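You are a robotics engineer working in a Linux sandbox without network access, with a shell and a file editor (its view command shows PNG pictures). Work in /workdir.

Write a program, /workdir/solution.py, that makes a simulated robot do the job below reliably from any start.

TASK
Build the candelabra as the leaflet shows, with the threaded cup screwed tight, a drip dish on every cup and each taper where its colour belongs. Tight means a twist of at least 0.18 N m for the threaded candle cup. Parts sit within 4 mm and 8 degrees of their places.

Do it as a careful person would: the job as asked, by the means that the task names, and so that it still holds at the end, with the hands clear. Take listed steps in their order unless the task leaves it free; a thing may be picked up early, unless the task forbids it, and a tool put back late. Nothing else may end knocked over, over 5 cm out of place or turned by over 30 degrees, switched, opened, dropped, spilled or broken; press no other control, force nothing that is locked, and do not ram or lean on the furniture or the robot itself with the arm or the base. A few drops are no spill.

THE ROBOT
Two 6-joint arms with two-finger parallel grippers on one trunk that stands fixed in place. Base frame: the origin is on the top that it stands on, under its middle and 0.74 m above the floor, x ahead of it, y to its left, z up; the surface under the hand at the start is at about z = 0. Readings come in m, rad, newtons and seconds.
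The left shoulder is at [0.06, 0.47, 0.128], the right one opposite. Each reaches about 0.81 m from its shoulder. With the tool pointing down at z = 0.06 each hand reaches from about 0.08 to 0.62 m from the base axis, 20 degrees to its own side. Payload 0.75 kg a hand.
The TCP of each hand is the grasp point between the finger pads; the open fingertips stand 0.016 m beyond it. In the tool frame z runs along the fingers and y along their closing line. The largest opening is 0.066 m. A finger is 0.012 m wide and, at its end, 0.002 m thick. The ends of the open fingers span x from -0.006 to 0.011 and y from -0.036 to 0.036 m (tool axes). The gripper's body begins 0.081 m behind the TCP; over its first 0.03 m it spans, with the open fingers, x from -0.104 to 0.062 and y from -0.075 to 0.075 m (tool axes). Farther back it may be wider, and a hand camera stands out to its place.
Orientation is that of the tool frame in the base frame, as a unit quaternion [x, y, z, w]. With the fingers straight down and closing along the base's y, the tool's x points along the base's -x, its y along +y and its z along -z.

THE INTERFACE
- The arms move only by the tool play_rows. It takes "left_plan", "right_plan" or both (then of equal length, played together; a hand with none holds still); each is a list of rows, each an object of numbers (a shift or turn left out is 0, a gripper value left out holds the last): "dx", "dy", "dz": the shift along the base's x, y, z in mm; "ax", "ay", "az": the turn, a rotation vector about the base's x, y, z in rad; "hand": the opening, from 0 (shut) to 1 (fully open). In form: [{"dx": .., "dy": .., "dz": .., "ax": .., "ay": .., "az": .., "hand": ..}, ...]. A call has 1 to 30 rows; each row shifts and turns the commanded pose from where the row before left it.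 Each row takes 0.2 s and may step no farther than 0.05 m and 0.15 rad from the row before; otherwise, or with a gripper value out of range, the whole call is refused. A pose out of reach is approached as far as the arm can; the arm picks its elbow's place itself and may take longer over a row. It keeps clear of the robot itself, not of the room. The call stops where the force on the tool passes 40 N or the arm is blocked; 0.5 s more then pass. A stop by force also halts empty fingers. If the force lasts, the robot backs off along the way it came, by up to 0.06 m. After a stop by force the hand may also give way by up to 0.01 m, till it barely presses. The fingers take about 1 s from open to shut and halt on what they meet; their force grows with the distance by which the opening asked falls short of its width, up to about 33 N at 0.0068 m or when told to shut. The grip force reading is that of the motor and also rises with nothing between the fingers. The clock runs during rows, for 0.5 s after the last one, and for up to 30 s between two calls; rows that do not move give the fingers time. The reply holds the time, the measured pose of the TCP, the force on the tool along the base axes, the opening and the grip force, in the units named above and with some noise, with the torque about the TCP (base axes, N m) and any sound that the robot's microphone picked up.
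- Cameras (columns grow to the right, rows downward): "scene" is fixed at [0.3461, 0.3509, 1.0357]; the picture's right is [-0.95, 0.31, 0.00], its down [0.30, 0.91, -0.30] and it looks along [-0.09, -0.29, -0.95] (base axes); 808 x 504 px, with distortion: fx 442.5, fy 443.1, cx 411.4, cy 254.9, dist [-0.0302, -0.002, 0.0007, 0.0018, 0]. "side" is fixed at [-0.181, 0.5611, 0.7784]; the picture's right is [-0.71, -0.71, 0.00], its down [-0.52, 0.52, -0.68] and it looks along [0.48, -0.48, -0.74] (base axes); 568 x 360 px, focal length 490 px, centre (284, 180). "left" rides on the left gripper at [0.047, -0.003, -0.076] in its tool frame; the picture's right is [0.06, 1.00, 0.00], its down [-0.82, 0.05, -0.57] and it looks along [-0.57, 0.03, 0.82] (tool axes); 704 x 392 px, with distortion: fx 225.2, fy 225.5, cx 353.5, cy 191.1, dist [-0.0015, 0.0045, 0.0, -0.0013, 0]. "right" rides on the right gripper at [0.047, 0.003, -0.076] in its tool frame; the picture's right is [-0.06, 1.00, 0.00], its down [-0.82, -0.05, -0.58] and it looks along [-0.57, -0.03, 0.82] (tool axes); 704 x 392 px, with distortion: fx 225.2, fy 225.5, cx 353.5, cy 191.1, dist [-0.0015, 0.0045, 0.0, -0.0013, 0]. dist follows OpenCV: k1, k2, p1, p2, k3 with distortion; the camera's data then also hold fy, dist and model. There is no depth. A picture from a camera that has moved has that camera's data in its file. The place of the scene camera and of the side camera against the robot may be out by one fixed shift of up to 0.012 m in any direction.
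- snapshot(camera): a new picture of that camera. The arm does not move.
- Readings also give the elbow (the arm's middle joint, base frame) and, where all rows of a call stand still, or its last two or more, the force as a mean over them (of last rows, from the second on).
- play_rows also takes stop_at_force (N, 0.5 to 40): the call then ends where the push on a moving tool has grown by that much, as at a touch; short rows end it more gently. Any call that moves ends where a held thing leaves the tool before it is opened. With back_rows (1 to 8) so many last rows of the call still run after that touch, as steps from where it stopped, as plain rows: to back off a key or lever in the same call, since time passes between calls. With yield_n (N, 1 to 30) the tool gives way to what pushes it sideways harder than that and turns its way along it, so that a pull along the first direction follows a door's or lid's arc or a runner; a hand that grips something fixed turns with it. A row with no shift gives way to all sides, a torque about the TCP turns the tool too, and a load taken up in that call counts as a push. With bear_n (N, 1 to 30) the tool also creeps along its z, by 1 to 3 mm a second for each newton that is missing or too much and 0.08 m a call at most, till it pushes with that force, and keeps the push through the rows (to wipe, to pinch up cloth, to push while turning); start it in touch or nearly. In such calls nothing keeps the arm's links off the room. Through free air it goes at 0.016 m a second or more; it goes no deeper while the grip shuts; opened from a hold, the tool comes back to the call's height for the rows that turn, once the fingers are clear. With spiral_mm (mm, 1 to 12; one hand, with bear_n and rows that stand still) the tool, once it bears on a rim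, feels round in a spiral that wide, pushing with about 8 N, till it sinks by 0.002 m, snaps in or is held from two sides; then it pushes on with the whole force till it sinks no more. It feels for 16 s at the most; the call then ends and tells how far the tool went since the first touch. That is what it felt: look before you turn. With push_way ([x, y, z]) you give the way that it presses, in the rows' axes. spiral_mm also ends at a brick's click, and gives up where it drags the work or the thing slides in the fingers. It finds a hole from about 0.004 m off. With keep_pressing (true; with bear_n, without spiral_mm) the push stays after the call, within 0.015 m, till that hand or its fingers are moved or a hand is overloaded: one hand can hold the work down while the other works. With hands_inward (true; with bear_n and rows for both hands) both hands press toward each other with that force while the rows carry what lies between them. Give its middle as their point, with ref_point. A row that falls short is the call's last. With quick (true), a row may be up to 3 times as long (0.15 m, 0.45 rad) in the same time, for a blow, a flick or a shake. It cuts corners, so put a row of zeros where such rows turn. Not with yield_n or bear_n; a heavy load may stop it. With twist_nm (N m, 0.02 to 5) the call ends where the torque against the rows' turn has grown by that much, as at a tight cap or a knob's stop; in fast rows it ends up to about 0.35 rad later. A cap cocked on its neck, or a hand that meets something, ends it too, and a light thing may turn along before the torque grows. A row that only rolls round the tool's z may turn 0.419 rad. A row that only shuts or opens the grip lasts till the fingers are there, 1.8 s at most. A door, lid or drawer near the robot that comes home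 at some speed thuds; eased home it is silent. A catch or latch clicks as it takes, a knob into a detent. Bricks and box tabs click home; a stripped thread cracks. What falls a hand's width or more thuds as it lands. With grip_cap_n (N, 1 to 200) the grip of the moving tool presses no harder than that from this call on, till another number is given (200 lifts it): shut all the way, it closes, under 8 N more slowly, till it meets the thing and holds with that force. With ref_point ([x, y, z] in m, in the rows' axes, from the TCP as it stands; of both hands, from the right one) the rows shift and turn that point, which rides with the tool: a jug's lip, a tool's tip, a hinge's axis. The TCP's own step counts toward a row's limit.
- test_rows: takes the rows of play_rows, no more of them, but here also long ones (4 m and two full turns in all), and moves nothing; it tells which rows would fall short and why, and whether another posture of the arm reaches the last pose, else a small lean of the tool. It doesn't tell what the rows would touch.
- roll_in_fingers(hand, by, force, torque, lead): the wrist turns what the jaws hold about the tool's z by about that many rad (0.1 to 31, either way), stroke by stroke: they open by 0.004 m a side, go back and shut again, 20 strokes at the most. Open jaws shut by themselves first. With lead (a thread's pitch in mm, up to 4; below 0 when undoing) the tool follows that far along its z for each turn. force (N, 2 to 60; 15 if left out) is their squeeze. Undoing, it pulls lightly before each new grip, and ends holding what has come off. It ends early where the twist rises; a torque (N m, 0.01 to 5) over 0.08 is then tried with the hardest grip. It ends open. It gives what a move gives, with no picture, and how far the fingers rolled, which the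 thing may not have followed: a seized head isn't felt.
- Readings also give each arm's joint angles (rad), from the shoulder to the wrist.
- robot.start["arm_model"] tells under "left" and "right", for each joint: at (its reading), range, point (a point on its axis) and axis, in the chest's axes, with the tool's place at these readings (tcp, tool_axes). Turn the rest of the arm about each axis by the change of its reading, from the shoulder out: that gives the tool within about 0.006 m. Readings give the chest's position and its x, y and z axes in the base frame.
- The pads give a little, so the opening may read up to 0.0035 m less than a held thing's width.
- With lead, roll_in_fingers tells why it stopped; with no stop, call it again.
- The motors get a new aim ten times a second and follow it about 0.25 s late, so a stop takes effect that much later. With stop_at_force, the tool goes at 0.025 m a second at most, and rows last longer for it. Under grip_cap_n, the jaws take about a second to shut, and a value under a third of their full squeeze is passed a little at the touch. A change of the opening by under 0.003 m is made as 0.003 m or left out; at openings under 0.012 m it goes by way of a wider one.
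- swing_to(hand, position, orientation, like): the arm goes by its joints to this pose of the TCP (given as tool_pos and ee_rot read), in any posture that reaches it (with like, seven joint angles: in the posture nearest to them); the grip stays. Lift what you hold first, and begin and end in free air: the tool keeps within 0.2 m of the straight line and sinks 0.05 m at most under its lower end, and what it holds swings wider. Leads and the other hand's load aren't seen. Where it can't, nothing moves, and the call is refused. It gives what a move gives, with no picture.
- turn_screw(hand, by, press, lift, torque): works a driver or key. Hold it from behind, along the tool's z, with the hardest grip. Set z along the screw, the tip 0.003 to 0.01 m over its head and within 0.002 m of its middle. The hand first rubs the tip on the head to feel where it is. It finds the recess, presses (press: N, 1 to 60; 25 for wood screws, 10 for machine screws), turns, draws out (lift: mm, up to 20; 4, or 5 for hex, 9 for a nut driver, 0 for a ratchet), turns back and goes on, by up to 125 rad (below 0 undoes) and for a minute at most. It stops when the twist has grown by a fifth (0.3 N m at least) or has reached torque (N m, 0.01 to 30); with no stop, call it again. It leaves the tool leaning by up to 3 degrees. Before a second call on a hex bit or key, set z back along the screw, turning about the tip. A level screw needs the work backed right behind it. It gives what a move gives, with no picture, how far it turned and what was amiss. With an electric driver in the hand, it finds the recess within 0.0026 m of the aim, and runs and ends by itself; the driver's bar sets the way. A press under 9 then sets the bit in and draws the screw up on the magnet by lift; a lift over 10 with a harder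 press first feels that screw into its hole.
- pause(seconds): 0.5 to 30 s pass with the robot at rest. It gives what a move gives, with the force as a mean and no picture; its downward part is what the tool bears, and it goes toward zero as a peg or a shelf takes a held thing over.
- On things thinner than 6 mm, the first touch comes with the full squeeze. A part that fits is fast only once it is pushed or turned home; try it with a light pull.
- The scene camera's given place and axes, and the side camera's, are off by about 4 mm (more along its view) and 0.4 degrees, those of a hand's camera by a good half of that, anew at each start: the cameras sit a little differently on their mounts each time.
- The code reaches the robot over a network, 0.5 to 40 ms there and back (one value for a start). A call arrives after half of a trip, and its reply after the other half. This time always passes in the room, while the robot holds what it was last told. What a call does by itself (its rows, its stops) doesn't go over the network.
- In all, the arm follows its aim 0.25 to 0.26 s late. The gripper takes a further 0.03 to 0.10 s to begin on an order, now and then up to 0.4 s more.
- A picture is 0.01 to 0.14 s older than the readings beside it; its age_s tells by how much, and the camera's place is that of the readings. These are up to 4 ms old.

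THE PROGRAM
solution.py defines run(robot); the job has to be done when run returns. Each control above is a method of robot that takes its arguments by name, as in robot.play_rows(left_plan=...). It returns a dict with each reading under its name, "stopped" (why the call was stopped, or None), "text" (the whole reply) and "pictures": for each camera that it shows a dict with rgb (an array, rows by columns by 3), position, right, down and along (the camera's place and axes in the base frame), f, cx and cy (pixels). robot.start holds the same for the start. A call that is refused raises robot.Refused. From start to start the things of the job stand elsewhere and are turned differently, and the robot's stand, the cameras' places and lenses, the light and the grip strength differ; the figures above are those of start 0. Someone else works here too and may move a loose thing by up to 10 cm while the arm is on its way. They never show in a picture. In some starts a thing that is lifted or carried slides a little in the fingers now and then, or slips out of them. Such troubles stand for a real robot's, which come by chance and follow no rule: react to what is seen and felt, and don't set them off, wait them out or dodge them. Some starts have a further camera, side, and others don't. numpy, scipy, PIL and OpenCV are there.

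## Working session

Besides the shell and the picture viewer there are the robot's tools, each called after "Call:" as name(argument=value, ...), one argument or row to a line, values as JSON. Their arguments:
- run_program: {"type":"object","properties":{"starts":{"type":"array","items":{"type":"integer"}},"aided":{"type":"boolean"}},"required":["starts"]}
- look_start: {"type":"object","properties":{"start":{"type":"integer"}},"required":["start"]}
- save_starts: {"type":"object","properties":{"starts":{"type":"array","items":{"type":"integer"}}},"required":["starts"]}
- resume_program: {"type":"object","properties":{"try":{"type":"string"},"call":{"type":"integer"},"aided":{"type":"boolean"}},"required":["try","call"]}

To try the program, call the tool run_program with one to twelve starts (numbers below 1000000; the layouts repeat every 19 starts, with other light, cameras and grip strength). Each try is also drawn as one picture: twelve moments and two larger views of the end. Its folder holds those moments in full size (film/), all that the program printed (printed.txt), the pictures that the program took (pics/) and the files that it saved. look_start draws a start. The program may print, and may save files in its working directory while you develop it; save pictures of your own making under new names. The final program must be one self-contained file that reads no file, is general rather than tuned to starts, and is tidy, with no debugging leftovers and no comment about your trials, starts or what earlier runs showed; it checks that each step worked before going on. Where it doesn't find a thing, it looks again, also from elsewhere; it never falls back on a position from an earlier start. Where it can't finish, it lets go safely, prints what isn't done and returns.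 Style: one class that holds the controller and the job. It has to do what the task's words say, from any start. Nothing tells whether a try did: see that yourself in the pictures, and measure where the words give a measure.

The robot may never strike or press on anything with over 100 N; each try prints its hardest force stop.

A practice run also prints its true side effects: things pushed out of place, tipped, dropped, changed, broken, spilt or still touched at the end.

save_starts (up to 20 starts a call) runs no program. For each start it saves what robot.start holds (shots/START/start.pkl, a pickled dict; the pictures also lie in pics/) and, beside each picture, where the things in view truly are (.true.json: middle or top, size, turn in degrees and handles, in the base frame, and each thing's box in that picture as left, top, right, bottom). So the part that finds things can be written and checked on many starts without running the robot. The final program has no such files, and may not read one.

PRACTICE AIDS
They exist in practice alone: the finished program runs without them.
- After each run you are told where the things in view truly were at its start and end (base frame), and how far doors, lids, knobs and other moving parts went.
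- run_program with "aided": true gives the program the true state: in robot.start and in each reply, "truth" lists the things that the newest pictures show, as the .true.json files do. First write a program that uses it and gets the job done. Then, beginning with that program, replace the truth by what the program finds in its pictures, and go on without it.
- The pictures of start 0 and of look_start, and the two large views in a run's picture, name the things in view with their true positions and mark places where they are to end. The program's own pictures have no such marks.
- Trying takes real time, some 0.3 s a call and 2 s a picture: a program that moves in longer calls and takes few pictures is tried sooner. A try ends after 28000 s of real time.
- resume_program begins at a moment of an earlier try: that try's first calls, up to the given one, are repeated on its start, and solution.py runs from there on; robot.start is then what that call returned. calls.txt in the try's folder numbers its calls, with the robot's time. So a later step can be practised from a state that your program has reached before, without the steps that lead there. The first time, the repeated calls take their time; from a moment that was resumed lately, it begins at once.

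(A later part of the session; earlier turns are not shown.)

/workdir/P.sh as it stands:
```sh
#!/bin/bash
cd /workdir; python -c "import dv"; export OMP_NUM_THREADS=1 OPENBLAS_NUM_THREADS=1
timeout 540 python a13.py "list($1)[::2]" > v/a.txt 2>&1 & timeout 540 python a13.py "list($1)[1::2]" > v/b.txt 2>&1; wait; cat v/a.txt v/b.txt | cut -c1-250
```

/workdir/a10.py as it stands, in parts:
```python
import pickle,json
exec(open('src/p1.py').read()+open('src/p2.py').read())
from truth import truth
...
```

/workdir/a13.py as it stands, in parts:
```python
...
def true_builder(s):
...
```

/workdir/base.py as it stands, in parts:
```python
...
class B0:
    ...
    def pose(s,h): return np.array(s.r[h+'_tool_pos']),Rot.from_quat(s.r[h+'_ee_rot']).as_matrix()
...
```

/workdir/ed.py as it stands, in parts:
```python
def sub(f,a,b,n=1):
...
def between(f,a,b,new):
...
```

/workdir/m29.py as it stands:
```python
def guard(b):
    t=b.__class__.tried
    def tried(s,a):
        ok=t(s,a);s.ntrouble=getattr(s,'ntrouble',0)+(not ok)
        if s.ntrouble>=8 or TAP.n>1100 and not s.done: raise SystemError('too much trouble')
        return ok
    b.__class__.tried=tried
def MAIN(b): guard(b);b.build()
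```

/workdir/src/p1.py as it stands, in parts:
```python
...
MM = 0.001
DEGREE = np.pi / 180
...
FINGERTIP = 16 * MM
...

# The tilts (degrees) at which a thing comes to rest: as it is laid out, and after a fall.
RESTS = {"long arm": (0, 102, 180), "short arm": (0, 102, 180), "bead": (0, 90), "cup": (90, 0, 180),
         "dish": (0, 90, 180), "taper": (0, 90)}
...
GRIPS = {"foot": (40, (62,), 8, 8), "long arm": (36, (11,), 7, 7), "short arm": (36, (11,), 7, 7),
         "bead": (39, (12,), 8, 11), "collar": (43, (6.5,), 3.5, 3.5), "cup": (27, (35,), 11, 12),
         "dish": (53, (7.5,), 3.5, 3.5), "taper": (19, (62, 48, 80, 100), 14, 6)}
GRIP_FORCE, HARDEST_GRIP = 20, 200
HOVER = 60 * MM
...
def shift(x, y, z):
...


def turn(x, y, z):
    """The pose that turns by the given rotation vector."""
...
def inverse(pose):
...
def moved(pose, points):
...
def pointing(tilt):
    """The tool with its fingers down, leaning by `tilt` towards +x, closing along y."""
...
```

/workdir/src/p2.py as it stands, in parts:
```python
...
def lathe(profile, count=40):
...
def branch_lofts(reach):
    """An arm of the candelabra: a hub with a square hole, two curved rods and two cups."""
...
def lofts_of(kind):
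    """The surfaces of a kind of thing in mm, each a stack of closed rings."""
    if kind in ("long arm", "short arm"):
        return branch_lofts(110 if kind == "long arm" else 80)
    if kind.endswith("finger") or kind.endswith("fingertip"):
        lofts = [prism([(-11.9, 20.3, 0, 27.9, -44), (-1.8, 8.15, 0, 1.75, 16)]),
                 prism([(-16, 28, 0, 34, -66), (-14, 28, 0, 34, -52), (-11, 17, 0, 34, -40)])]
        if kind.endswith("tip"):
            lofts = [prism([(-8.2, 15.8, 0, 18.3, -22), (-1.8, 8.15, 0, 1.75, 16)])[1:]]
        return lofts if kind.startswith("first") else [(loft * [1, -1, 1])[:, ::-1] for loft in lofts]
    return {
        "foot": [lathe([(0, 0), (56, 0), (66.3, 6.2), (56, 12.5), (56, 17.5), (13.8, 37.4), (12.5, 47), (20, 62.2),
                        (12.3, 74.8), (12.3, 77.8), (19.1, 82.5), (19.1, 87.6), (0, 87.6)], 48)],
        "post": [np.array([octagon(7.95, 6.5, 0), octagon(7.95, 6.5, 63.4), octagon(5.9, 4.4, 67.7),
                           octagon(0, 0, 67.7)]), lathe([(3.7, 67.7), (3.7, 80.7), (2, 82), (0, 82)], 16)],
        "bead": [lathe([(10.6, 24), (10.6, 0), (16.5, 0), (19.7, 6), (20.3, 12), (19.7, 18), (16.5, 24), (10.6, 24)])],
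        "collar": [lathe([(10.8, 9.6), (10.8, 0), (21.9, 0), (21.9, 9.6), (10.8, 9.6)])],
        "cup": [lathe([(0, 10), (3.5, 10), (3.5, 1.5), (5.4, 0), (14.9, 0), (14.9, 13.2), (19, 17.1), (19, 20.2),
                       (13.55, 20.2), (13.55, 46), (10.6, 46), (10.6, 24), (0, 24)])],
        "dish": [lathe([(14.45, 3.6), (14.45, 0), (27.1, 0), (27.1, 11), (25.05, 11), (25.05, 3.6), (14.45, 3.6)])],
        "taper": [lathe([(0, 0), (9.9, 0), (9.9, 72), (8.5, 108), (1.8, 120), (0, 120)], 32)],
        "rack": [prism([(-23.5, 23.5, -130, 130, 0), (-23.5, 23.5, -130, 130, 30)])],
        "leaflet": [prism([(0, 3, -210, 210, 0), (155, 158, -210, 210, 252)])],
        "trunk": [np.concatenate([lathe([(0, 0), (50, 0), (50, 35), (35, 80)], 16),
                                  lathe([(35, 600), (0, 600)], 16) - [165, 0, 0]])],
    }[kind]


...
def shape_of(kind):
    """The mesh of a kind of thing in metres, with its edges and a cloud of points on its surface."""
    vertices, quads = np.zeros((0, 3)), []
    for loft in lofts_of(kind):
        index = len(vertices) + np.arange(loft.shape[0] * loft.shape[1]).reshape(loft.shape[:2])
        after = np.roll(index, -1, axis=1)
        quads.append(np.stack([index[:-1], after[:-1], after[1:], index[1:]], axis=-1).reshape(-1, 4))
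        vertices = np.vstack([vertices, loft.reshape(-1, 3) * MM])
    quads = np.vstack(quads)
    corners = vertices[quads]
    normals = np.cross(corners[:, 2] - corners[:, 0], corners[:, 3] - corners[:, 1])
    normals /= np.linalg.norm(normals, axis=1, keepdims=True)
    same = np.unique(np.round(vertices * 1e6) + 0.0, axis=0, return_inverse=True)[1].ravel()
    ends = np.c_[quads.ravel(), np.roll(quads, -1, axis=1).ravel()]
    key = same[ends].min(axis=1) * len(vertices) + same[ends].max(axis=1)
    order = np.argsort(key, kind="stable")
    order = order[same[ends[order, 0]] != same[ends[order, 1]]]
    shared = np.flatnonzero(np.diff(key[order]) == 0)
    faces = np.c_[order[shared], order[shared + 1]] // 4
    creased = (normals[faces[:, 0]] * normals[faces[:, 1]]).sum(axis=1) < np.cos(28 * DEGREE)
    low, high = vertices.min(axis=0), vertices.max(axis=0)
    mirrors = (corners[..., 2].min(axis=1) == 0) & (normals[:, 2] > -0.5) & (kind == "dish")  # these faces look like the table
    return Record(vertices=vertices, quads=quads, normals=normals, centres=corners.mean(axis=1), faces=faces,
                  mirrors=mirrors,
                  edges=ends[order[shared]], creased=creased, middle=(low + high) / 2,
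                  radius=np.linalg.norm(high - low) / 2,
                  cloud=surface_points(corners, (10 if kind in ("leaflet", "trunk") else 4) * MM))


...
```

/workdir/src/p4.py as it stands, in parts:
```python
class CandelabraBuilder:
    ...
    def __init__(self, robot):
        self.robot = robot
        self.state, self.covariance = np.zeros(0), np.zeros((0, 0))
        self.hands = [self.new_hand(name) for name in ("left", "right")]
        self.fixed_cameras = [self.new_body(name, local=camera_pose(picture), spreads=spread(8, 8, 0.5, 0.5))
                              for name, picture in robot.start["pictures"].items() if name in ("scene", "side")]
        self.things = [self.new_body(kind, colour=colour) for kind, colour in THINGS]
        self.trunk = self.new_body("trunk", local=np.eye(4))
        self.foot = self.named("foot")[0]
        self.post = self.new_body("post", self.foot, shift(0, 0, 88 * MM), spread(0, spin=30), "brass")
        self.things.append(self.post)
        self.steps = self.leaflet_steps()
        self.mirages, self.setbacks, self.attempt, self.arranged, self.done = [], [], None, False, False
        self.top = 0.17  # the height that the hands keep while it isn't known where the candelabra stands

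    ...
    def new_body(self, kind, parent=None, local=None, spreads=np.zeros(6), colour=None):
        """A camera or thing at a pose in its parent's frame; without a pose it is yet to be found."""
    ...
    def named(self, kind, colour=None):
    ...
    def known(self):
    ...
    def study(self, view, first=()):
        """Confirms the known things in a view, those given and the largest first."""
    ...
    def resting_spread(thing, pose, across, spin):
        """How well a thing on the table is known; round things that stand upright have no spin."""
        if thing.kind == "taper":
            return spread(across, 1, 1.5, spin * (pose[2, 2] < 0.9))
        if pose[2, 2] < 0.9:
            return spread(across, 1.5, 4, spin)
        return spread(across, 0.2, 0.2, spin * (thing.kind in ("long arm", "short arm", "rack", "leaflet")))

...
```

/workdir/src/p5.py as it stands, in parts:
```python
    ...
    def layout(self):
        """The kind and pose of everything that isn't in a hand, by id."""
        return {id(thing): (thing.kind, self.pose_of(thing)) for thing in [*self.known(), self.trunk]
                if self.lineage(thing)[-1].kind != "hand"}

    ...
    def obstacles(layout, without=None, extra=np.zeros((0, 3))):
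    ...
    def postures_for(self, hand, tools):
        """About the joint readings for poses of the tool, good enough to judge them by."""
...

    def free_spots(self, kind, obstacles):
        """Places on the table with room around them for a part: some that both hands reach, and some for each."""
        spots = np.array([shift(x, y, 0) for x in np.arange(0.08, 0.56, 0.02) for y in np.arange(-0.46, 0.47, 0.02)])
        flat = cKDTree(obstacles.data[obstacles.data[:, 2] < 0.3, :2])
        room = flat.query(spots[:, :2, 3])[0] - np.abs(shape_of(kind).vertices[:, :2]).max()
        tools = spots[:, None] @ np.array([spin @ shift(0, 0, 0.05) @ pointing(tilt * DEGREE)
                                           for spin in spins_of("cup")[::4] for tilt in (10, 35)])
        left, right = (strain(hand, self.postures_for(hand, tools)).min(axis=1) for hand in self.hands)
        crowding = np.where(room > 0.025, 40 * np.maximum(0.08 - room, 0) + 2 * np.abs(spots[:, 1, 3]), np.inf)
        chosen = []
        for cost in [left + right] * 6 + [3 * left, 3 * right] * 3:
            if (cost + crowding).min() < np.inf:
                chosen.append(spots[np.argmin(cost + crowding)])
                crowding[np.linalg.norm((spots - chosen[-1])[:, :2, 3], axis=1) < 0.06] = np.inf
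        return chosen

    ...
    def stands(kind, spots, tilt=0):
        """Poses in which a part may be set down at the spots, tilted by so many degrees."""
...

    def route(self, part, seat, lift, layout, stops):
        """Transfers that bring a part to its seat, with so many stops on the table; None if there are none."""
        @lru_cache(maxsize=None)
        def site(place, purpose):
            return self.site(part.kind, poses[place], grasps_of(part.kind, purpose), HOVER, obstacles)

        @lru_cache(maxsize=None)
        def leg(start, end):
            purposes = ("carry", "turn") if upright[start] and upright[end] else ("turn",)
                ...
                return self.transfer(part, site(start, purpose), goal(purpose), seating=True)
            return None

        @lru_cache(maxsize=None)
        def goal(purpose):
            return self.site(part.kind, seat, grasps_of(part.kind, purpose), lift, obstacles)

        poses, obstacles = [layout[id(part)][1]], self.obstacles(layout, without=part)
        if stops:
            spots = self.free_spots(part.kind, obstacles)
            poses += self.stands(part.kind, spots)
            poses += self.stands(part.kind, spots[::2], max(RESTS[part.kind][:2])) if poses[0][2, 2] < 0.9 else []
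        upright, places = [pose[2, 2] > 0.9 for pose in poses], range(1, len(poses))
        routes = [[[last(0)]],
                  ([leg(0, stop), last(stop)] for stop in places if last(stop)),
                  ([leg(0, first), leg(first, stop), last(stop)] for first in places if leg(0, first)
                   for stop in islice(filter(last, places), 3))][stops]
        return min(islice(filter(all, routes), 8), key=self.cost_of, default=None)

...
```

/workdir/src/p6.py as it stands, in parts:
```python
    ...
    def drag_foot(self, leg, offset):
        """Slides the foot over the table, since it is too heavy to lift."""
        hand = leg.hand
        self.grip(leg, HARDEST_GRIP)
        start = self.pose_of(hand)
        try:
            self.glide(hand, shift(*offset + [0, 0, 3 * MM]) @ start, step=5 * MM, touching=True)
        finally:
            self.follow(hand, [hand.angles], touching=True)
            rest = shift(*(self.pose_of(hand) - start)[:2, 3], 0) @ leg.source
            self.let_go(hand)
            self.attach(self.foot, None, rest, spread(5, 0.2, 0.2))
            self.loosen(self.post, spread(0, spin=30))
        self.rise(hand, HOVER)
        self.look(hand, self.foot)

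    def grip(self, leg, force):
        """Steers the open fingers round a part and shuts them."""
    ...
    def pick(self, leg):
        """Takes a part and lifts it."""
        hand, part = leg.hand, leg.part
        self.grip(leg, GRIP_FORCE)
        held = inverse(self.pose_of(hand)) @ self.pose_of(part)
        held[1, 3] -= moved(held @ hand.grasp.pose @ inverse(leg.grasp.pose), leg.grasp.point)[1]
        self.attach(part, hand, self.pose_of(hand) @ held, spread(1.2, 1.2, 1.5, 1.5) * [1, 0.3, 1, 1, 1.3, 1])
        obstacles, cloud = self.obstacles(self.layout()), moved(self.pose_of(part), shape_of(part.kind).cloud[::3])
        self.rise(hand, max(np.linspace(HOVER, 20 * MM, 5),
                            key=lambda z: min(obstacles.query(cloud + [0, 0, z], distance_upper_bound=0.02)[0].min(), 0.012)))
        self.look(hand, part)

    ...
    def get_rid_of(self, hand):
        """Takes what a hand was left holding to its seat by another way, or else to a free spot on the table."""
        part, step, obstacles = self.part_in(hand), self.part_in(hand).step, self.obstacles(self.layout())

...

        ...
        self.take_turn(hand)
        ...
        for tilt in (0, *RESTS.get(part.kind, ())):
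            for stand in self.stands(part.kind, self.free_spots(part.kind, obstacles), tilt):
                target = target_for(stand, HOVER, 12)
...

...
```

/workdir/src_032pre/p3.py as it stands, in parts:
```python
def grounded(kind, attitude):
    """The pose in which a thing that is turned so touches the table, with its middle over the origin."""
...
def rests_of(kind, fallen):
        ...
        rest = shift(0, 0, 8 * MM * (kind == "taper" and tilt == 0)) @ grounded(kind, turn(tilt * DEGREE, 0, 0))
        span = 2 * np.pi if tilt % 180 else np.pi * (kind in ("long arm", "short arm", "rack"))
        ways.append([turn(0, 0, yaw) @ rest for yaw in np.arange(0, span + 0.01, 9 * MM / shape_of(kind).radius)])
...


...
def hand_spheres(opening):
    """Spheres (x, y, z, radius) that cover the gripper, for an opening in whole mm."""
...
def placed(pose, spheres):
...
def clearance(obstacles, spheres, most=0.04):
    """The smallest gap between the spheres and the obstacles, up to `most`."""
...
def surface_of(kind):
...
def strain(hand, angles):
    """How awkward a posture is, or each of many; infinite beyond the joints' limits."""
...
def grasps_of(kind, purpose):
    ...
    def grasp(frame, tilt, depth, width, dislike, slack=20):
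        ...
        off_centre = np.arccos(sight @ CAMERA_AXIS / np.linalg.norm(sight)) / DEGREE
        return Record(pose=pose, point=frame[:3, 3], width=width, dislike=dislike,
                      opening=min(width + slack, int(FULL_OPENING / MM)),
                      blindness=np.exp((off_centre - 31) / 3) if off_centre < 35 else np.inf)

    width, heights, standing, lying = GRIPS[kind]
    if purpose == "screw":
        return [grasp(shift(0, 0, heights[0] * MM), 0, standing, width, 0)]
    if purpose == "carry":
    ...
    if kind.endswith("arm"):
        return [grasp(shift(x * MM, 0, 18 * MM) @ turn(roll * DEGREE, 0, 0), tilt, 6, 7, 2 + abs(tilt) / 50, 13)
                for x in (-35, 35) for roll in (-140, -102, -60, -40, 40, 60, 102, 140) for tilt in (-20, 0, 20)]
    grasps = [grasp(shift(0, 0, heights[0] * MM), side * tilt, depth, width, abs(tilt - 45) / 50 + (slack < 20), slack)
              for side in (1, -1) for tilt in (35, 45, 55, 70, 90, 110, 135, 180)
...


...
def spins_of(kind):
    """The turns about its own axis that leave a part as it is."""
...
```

```bash
cd /workdir; cat ed.py; python - <<'E'
from ed import *
sub('src/p3.py','''        return [grasp(shift(x * MM, 0, 18 * MM) @ turn(roll * DEGREE, 0, 0), tilt, 6, 7, 2 + abs(tilt) / 50, 13)
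                for x in (-35, 35) for roll in (-140, -102, -60, -40, 40, 60, 102, 140) for tilt in (-20, 0, 20)]
''','''        by_cup = [grasp(shift(REACHES[kind] * MM, 0, 35 * MM) @ turn(0, 0, azimuth * DEGREE), tilt, 10, 27, 1 + tilt / 50)
                  for azimuth in (-90, 90) for tilt in (0, 15, 27, 40)]
        return by_cup + [grasp(shift(x * MM, 0, 18 * MM) @ turn(roll * DEGREE, 0, 0), tilt, 6, 7, 2 + abs(tilt) / 50, 13)
                         for x in (-35, 35) for roll in (-140, -102, -60, -40, 40, 60, 102, 140) for tilt in (-20, 0, 20)]
''')
sub('src/p3.py','''        return Record(pose=pose, point=frame[:3, 3], width=width, dislike=dislike,
''','''        return Record(pose=pose, point=frame[:3, 3], width=width, dislike=dislike, force=force,
''')
sub('src/p3.py','''    width, heights, standing, lying = GRIPS[kind]
''','''    width, heights, standing, lying = GRIPS[kind]
    force = HARDEST_GRIP if kind == "foot" or kind.endswith("arm") and purpose == "turn" else GRIP_FORCE
''')
sub('src/p1.py','''# The tilts (degrees) at which''','''REACHES = {"long arm": 110, "short arm": 80}  # mm from an arm's hub to its cups

# The tilts (degrees) at which''')
sub('src/p2.py','''    if kind in ("long arm", "short arm"):
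        return branch_lofts(110 if kind == "long arm" else 80)''','''    if kind in REACHES:
        return branch_lofts(REACHES[kind])''')
sub('src/p6.py','''        self.grip(leg, GRIP_FORCE)''','''        self.grip(leg, leg.grasp.force)''')
sub('src/p6.py','''        self.grip(leg, HARDEST_GRIP)
        start''','''        self.grip(leg, leg.grasp.force)
        start''')
E
./P.sh '(7,15)'
```

```text
def sub(f,a,b,n=1):
    f='/workdir/src/'+f+'.py';s=open(f).read();assert s.count(a)>=1,(f,a);assert n==0 or s.count(a)==1,('many',f,a);open(f,'w').write(s.replace(a,b))
def between(f,a,b,new):
    f='/workdir/src/'+f+'.py';s=open(f).read();i=s.index(a);j=s.index(b,i+1) if b else len(s);open(f,'w').write(s[:i]+new+s[j:])
7 - - - - - - - - - - - - - - - - - - - - - - - - - - - - 13s
     lo:XXXX[0.01 0.22] be:r27/2.6 sh:l15/2.6 co:l15/1.4 cu:l-70/2.5+l55/3.6+l0/1.2 di:l27/1.5 di:r15/1.5 di:r15/4.9 di:r40/3.0 di:r52/3.7 cr:r40/4.2 pi:r46/5.1 pi:r40/3.1 bl:l27/3.1 bl:r15/0.6
15 - - - - - - - - 6s
     lo:XXXX[0.13 0.33](room18) be:l15/0.9 sh:l15/1.3 co:l15/0.9 cu:l-45/3.0+l0/1.5 di:r15/1.2(room10) di:l15/1.4 di:l15/2.6 di:r27/2.2 di:r40/2.3 cr:r40/5.4 pi:r52/5.3 pi:r27/2.1 bl:r15/0.5 bl:r-45/2.7+l15/0.8Traceback (most recent call last):
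  File "<stdin>", line 2, in <module>
  File "/workdir/ed.py", line 2, in sub
    f='/workdir/src/'+f+'.py';s=open(f).read();assert s.count(a)>=1,(f,a);assert n==0 or s.count(a)==1,('many',f,a);open(f,'w').write(s.replace(a,b))
                                ~~~~^^^
FileNotFoundError: [Errno 2] No such file or directory: '/workdir/src/src/p3.py.py'
```

```bash
cd /workdir; python - <<'E'
from ed import *
sub('p3','''        return [grasp(shift(x * MM, 0, 18 * MM) @ turn(roll * DEGREE, 0, 0), tilt, 6, 7, 2 + abs(tilt) / 50, 13)
                for x in (-35, 35) for roll in (-140, -102, -60, -40, 40, 60, 102, 140) for tilt in (-20, 0, 20)]
''','''        by_cup = [grasp(shift(REACHES[kind] * MM, 0, 35 * MM) @ turn(0, 0, azimuth * DEGREE), tilt, 10, 27, 1 + tilt / 50)
                  for azimuth in (-90, 90) for tilt in (0, 15, 27, 40)]
        return by_cup + [grasp(shift(x * MM, 0, 18 * MM) @ turn(roll * DEGREE, 0, 0), tilt, 6, 7, 2 + abs(tilt) / 50, 13)
                         for x in (-35, 35) for roll in (-140, -102, -60, -40, 40, 60, 102, 140) for tilt in (-20, 0, 20)]
''')
sub('p3','''        return Record(pose=pose, point=frame[:3, 3], width=width, dislike=dislike,
''','''        return Record(pose=pose, point=frame[:3, 3], width=width, dislike=dislike, force=force,
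''')
sub('p3','''    width, heights, standing, lying = GRIPS[kind]
''','''    width, heights, standing, lying = GRIPS[kind]
    force = HARDEST_GRIP if kind == "foot" or kind.endswith("arm") and purpose == "turn" else GRIP_FORCE
''')
sub('p1','''# The tilts (degrees) at which''','''REACHES = {"long arm": 110, "short arm": 80}  # mm from an arm's hub to its cups

# The tilts (degrees) at which''')
sub('p2','''    if kind in ("long arm", "short arm"):
        return branch_lofts(110 if kind == "long arm" else 80)''','''    if kind in REACHES:
        return branch_lofts(REACHES[kind])''')
sub('p6','''        self.grip(leg, GRIP_FORCE)''','''        self.grip(leg, leg.grasp.force)''')
sub('p6','''        self.grip(leg, HARDEST_GRIP)
        start''','''        self.grip(leg, leg.grasp.force)
        start''')
E
./P.sh '(7,15)'
```

```text
7 - - - - - - - - - - - - - - - - - - - - - - - - - - - - 13s
     lo:XXXX[0.01 0.22] be:r27/2.6 sh:l15/2.6 co:l15/1.4 cu:l-70/2.5+l55/3.6+l0/1.2 di:l27/1.5 di:r15/1.5 di:r15/4.9 di:r40/3.0 di:r52/3.7 cr:r40/4.2 pi:r46/5.1 pi:r40/3.1 bl:l27/3.1 bl:r15/0.6
15 - [0.0, 0.0] q1 95.3 scr0.8; 19s
     lo:l0/1.8+l15/1.5 be:l55/5.6+l15/0.8 sh:l15/1.2 co:l15/0.9 cu:l-45/2.9+l0/1.5 di:l27/2.5 di:l27/2.2 di:r15/1.6+l27/1.5[5s] di:r27/1.4 di:r40/2.5 pi:r15/0.4+l15/0.9[3s] pi:r15/0.8+r27/1.1 bl:r15/0.3+l27/1.5 bl:r40/5.9 cr:r40/5.4
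```

```bash
cd /workdir; cat > a70.py <<'E'
from a13 import *
for s in eval(sys.argv[1]):
    b=true_builder(s);L=b.layout();p=b.named('long arm')[0];pose=L[id(p)][1];ob=b.obstacles(L,without=p)
    print('layout',s)
    for h in b.hands:
     for end in (110,-110):
      for tilt in (0,15,27,34,40,46,52):
        row=[]
        for az in range(-180,180,15):
            tool=pose@shift(end*MM,0,0)@turn(0,0,az*DEGREE)@shift(0,0,35*MM)@pointing(tilt*DEGREE)@shift(-2*MM,0,10*MM-FINGERTIP)
            st=[float(strain(h,b.postures_for(h,shift(0,0,z)@tool))) for z in (0,HOVER)]
            if st[0]==np.inf: continue
            sw=np.vstack([placed(shift(0,0,z)@tool,hand_spheres(47)) for z in (0,.012,.03,.06)])
            own=clearance(surface_of('long arm'),placed(inverse(pose),sw),.01);room=clearance(ob,sw,.02)
            row.append('%d:s%.1f/%.1f o%.1f r%.0f'%(az,*st,own*1e3,room*1e3))
        if row: print(' ',h.name,end,tilt,' | '.join(row))
E
python a70.py '(7,)'
```

```text
layout 7
  left 110 27 -105:s1.4/1.3 o5.6 r20 | -90:s1.4/1.3 o8.3 r20
  left 110 34 -135:s1.5/1.5 o5.2 r20 | -120:s1.1/1.1 o5.7 r20 | -105:s0.9/0.9 o5.7 r20 | -90:s0.9/0.8 o8.4 r20 | -75:s1.1/1.0 o5.7 r13
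  left 110 40 -135:s1.3/1.2 o5.5 r10 | -120:s0.9/0.9 o5.5 r19 | -105:s0.8/0.7 o5.5 r20 | -90:s0.8/0.7 o8.2 r13 | -75:s1.0/0.8 o5.5 r3 | -60:s1.5/1.1 o5.3 r3
  left 110 46 -150:s1.8/1.8 o5.7 r16 | -135:s1.2/1.1 o5.8 r-10 | -120:s0.9/0.8 o5.5 r4 | -105:s0.8/0.7 o5.5 r15 | -90:s0.8/0.6 o8.0 r9 | -75:s0.9/0.7 o5.5 r-7 | -60:s1.4/1.0 o5.5 r-7
  left 110 52 -150:s1.7/1.7 o6.2 r6 | -135:s1.1/1.1 o5.9 r-26 | -120:s0.9/0.8 o6.0 r-7 | -105:s0.8/0.7 o6.0 r10 | -90:s0.8/0.7 o7.5 r8 | -75:s1.0/0.7 o6.0 r-13 | -60:s1.4/1.0 o6.0 r-13 | -45:s3.0/2.2 o5.9 r-10
  right 110 52 -150:s1.6/1.5 o6.2 r6 | -135:s1.6/1.5 o5.9 r-26 | -120:s3.0/inf o6.0 r-7
```

```bash
cd /workdir; python - <<'E'
from ed import *
between('p5','    def free_spots(self','    def route(self','''    def stands(self, kind, tilt, obstacles):
        """Free poses on the table for a part tilted by so many degrees: some that both hands reach, some for each."""
        spots = np.array([shift(x, y, 0) for x in np.arange(0.08, 0.56, 0.02) for y in np.arange(-0.46, 0.47, 0.02)])
        yaws = range(0, 360, 45) if tilt else range(0, 180, 30) if kind in REACHES else (0,)
        rests = np.array([turn(0, 0, yaw * DEGREE) @ grounded(kind, turn(tilt * DEGREE, 0, 0)) for yaw in yaws])
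        cloud, flat = shape_of(kind).cloud, cKDTree(obstacles.data[obstacles.data[:, 2] < 0.3, :2])
        outlines = np.array([moved(rest, cloud[::len(cloud) // 30])[:, :2] for rest in rests])
        room = flat.query(spots[:, None, None, :2, 3] + outlines, distance_upper_bound=0.08)[0].min(axis=2)
        tools = spots[:, None] @ np.array([spin @ shift(0, 0, 0.05) @ pointing(lean * DEGREE)
                                           for spin in spins_of("cup")[::4] for lean in (10, 35)])
        left, right = (strain(hand, self.postures_for(hand, tools)).min(axis=1) for hand in self.hands)
        crowding = 40 * np.maximum(0.08 - room, 0).mean(axis=1) + 2 * np.abs(spots[:, 1, 3])
        crowding[room.max(axis=1) < 0.03] = np.inf
        poses = []
        for cost in ([left + right] * 3 + [3 * left, 3 * right]) * (1 if tilt else 2) + [3 * left, 3 * right]:
            best = np.argmin(cost + crowding)
            if cost[best] + crowding[best] < np.inf:
                poses += list(spots[best] @ rests[room[best] >= 0.03])
                crowding[np.linalg.norm((spots - spots[best])[:, :2, 3], axis=1) < 0.06] = np.inf
        return poses

''')
sub('p5','''        if stops:
            spots = self.free_spots(part.kind, obstacles)
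            poses += self.stands(part.kind, spots)
            poses += self.stands(part.kind, spots[::2], max(RESTS[part.kind][:2])) if poses[0][2, 2] < 0.9 else []
''','''        if stops:
            poses += self.stands(part.kind, 0, obstacles)
            poses += self.stands(part.kind, max(RESTS[part.kind][:2]), obstacles) if poses[0][2, 2] < 0.9 else []
''')
sub('p6','''self.stands(part.kind, self.free_spots(part.kind, obstacles), tilt)''','''self.stands(part.kind, tilt, obstacles)''')
sub('p5','''[*self.known(), self.trunk]''','''self.known() + self.fixtures''')
sub('p4','''        self.trunk = self.new_body("trunk", local=np.eye(4))
''','''        self.fixtures = [self.new_body("trunk", local=np.eye(4)),
                         *(self.new_body("plinth", local=shift(*hand.shoulder[:2], 0)) for hand in self.hands)]
''')
sub('p2','''        "trunk": [''','''        "plinth": [lathe([(0, 0), (95, 0), (95, 20), (55, 20), (55, 40), (0, 40)], 16)],
        "trunk": [''')
sub('p2','''("leaflet", "trunk")''','''("leaflet", "trunk", "plinth")''')
E
grep -n 'endswith("arm")' src/p?.py | wc -l; sed -i 's/\([a-z.]*kind\)\.endswith("arm")/\1 in REACHES/g; s/kind in ("long arm", "short arm", "rack")/kind in (*REACHES, "rack")/; s/kind in ("long arm", "short arm", "rack", "leaflet")/kind in (*REACHES, "rack", "leaflet")/' src/p?.py; grep -n 'REACHES' src/p?.py; ./P.sh '(7,15)'
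```

```text
6
src/p1.py:64:REACHES = {"long arm": 110, "short arm": 80}  # mm from an arm's hub to its cups
src/p2.py:43:    if kind in REACHES:
src/p2.py:44:        return branch_lofts(REACHES[kind])
src/p3.py:15:        span = 2 * np.pi if tilt % 180 else np.pi * (kind in (*REACHES, "rack"))
src/p3.py:154:    force = HARDEST_GRIP if kind == "foot" or kind in REACHES and purpose == "turn" else GRIP_FORCE
src/p3.py:161:                for azimuth in (range(-90, 90, 10) if kind in REACHES else (0,))]
src/p3.py:162:    if kind in REACHES:
src/p3.py:163:        by_cup = [grasp(shift(REACHES[kind] * MM, 0, 35 * MM) @ turn(0, 0, azimuth * DEGREE), tilt, 10, 27, 1 + tilt / 50)
src/p3.py:178:    return np.array([turn(0, 0, angle * DEGREE) for angle in range(0, 360, 180 if kind in REACHES else 10)])
src/p4.py:294:        return spread(across, 0.2, 0.2, spin * (thing.kind in (*REACHES, "rack", "leaflet")))
src/p5.py:298:        yaws = range(0, 360, 45) if tilt else range(0, 180, 30) if kind in REACHES else (0,)
src/p6.py:362:        self.attach(part, holder, seat(0), spread(0.6, 0.6, 1.5, 2 * part.kind in REACHES))
src/p6.py:407:                    abs(error[5]) > 2 * DEGREE and part.kind in REACHES):
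7 [0.0, 0.0] q0 85.9 scr0.6; - 31s
     lo:l27/3.7+l15/1.6 be:r27/2.6 sh:l15/2.6 co:l15/1.4 cu:l-70/2.5+l55/3.6+l0/1.2 di:l27/1.5 di:r15/1.5 di:r15/4.9 di:r40/3.0 di:r52/3.7 cr:r40/4.2 pi:r46/5.1 pi:r40/3.1 bl:l27/3.1 bl:r15/0.6
15 - [0.0, 0.0] q1 95.2 scr0.8; 21s
     lo:l0/2.0+l15/1.5 be:l55/5.6+l15/0.8 sh:l15/1.2 co:l15/0.9 cu:l-45/3.0+l0/1.5 di:l27/2.5 di:l27/2.2 di:r15/1.6+l27/1.5[5s] di:r27/1.4 di:r40/2.5 pi:r15/0.4+l15/0.9[3s] pi:r15/0.8+r27/1.1 bl:r15/0.3+l27/1.5[3s] bl:r40/5.9 cr:r40/5.4
```

```bash
cd /workdir; sed -i 's/2 \* part.kind in REACHES/2 * (part.kind in REACHES)/; s/REACHES/BRANCHES/g' src/p?.py; sed -i 's/^BRANCHES = .*/BRANCHES = {"long arm": 110, "short arm": 80}  # the arms of the candelabra, with the mm from hub to cup/' src/p1.py; cat >> dv.py <<'E'
_load2=load
def load(run,n,study=True):
    b,v=_load2(run,n,False)
    if 'fixtures' not in b.__dict__: b.fixtures=[b.trunk]
    if study: b.study(v)
    return b,v
E
python -c "import dv"; ./build.sh m29.py; cp -r src src_032; cat S.sh L.sh
```

```text
#!/bin/bash
# S.sh RUN : compact summary
python - "$@" <<'P'
import sys,glob,re
for run in sys.argv[1:]:
  for d in sorted(glob.glob('/workdir/runs/%s*'%run)):
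    out=[];n=0
    for l in open(d+'/log.txt'):
        w=l.split()
        if len(w)<3: continue
        if w[2]=='leg': out.append('%s:%s/%s%s'%(w[0],w[3][:3],w[-4][0],w[-1].split('.')[0])+('x'+w[-3] if w[-3]!='1' else ''))
        elif w[2]=='lowered': out[-1]+='.'
        elif w[2]=='stroke': out[-1]+='s'
        elif w[2]=='TROUBLE': out.append('!!%s[%s]'%(w[0],' '.join(w[3:]).replace('the ','')[:26]))
        elif w[2]=='accept' and 'twist' not in l and 'torque' not in l: out.append('<%s stop>'%w[0])
        elif w[2]=='real': out.append(' '.join(w[1:]))
    print(d[14:],' '.join(out))
P
#!/bin/bash
# L.sh RUN lo hi [all|look] : log lines between call numbers
awk -v lo=$2 -v hi=$3 -v all=$4 '{n=($1=="look")?$2:$1; if(n+0>=lo && n+0<=hi && ($1=="look" || $2 ~ /^[0-9]+s$/) && (all=="all" || (all=="look" && $3!="trim" && $3!="line") || ($1!="look" && $3!="trim" && $3!="line" && $3!="CHK"))) print}' /workdir/runs/$1*/log.txt | sed 's/  */ /g' | cut -c1-170
```

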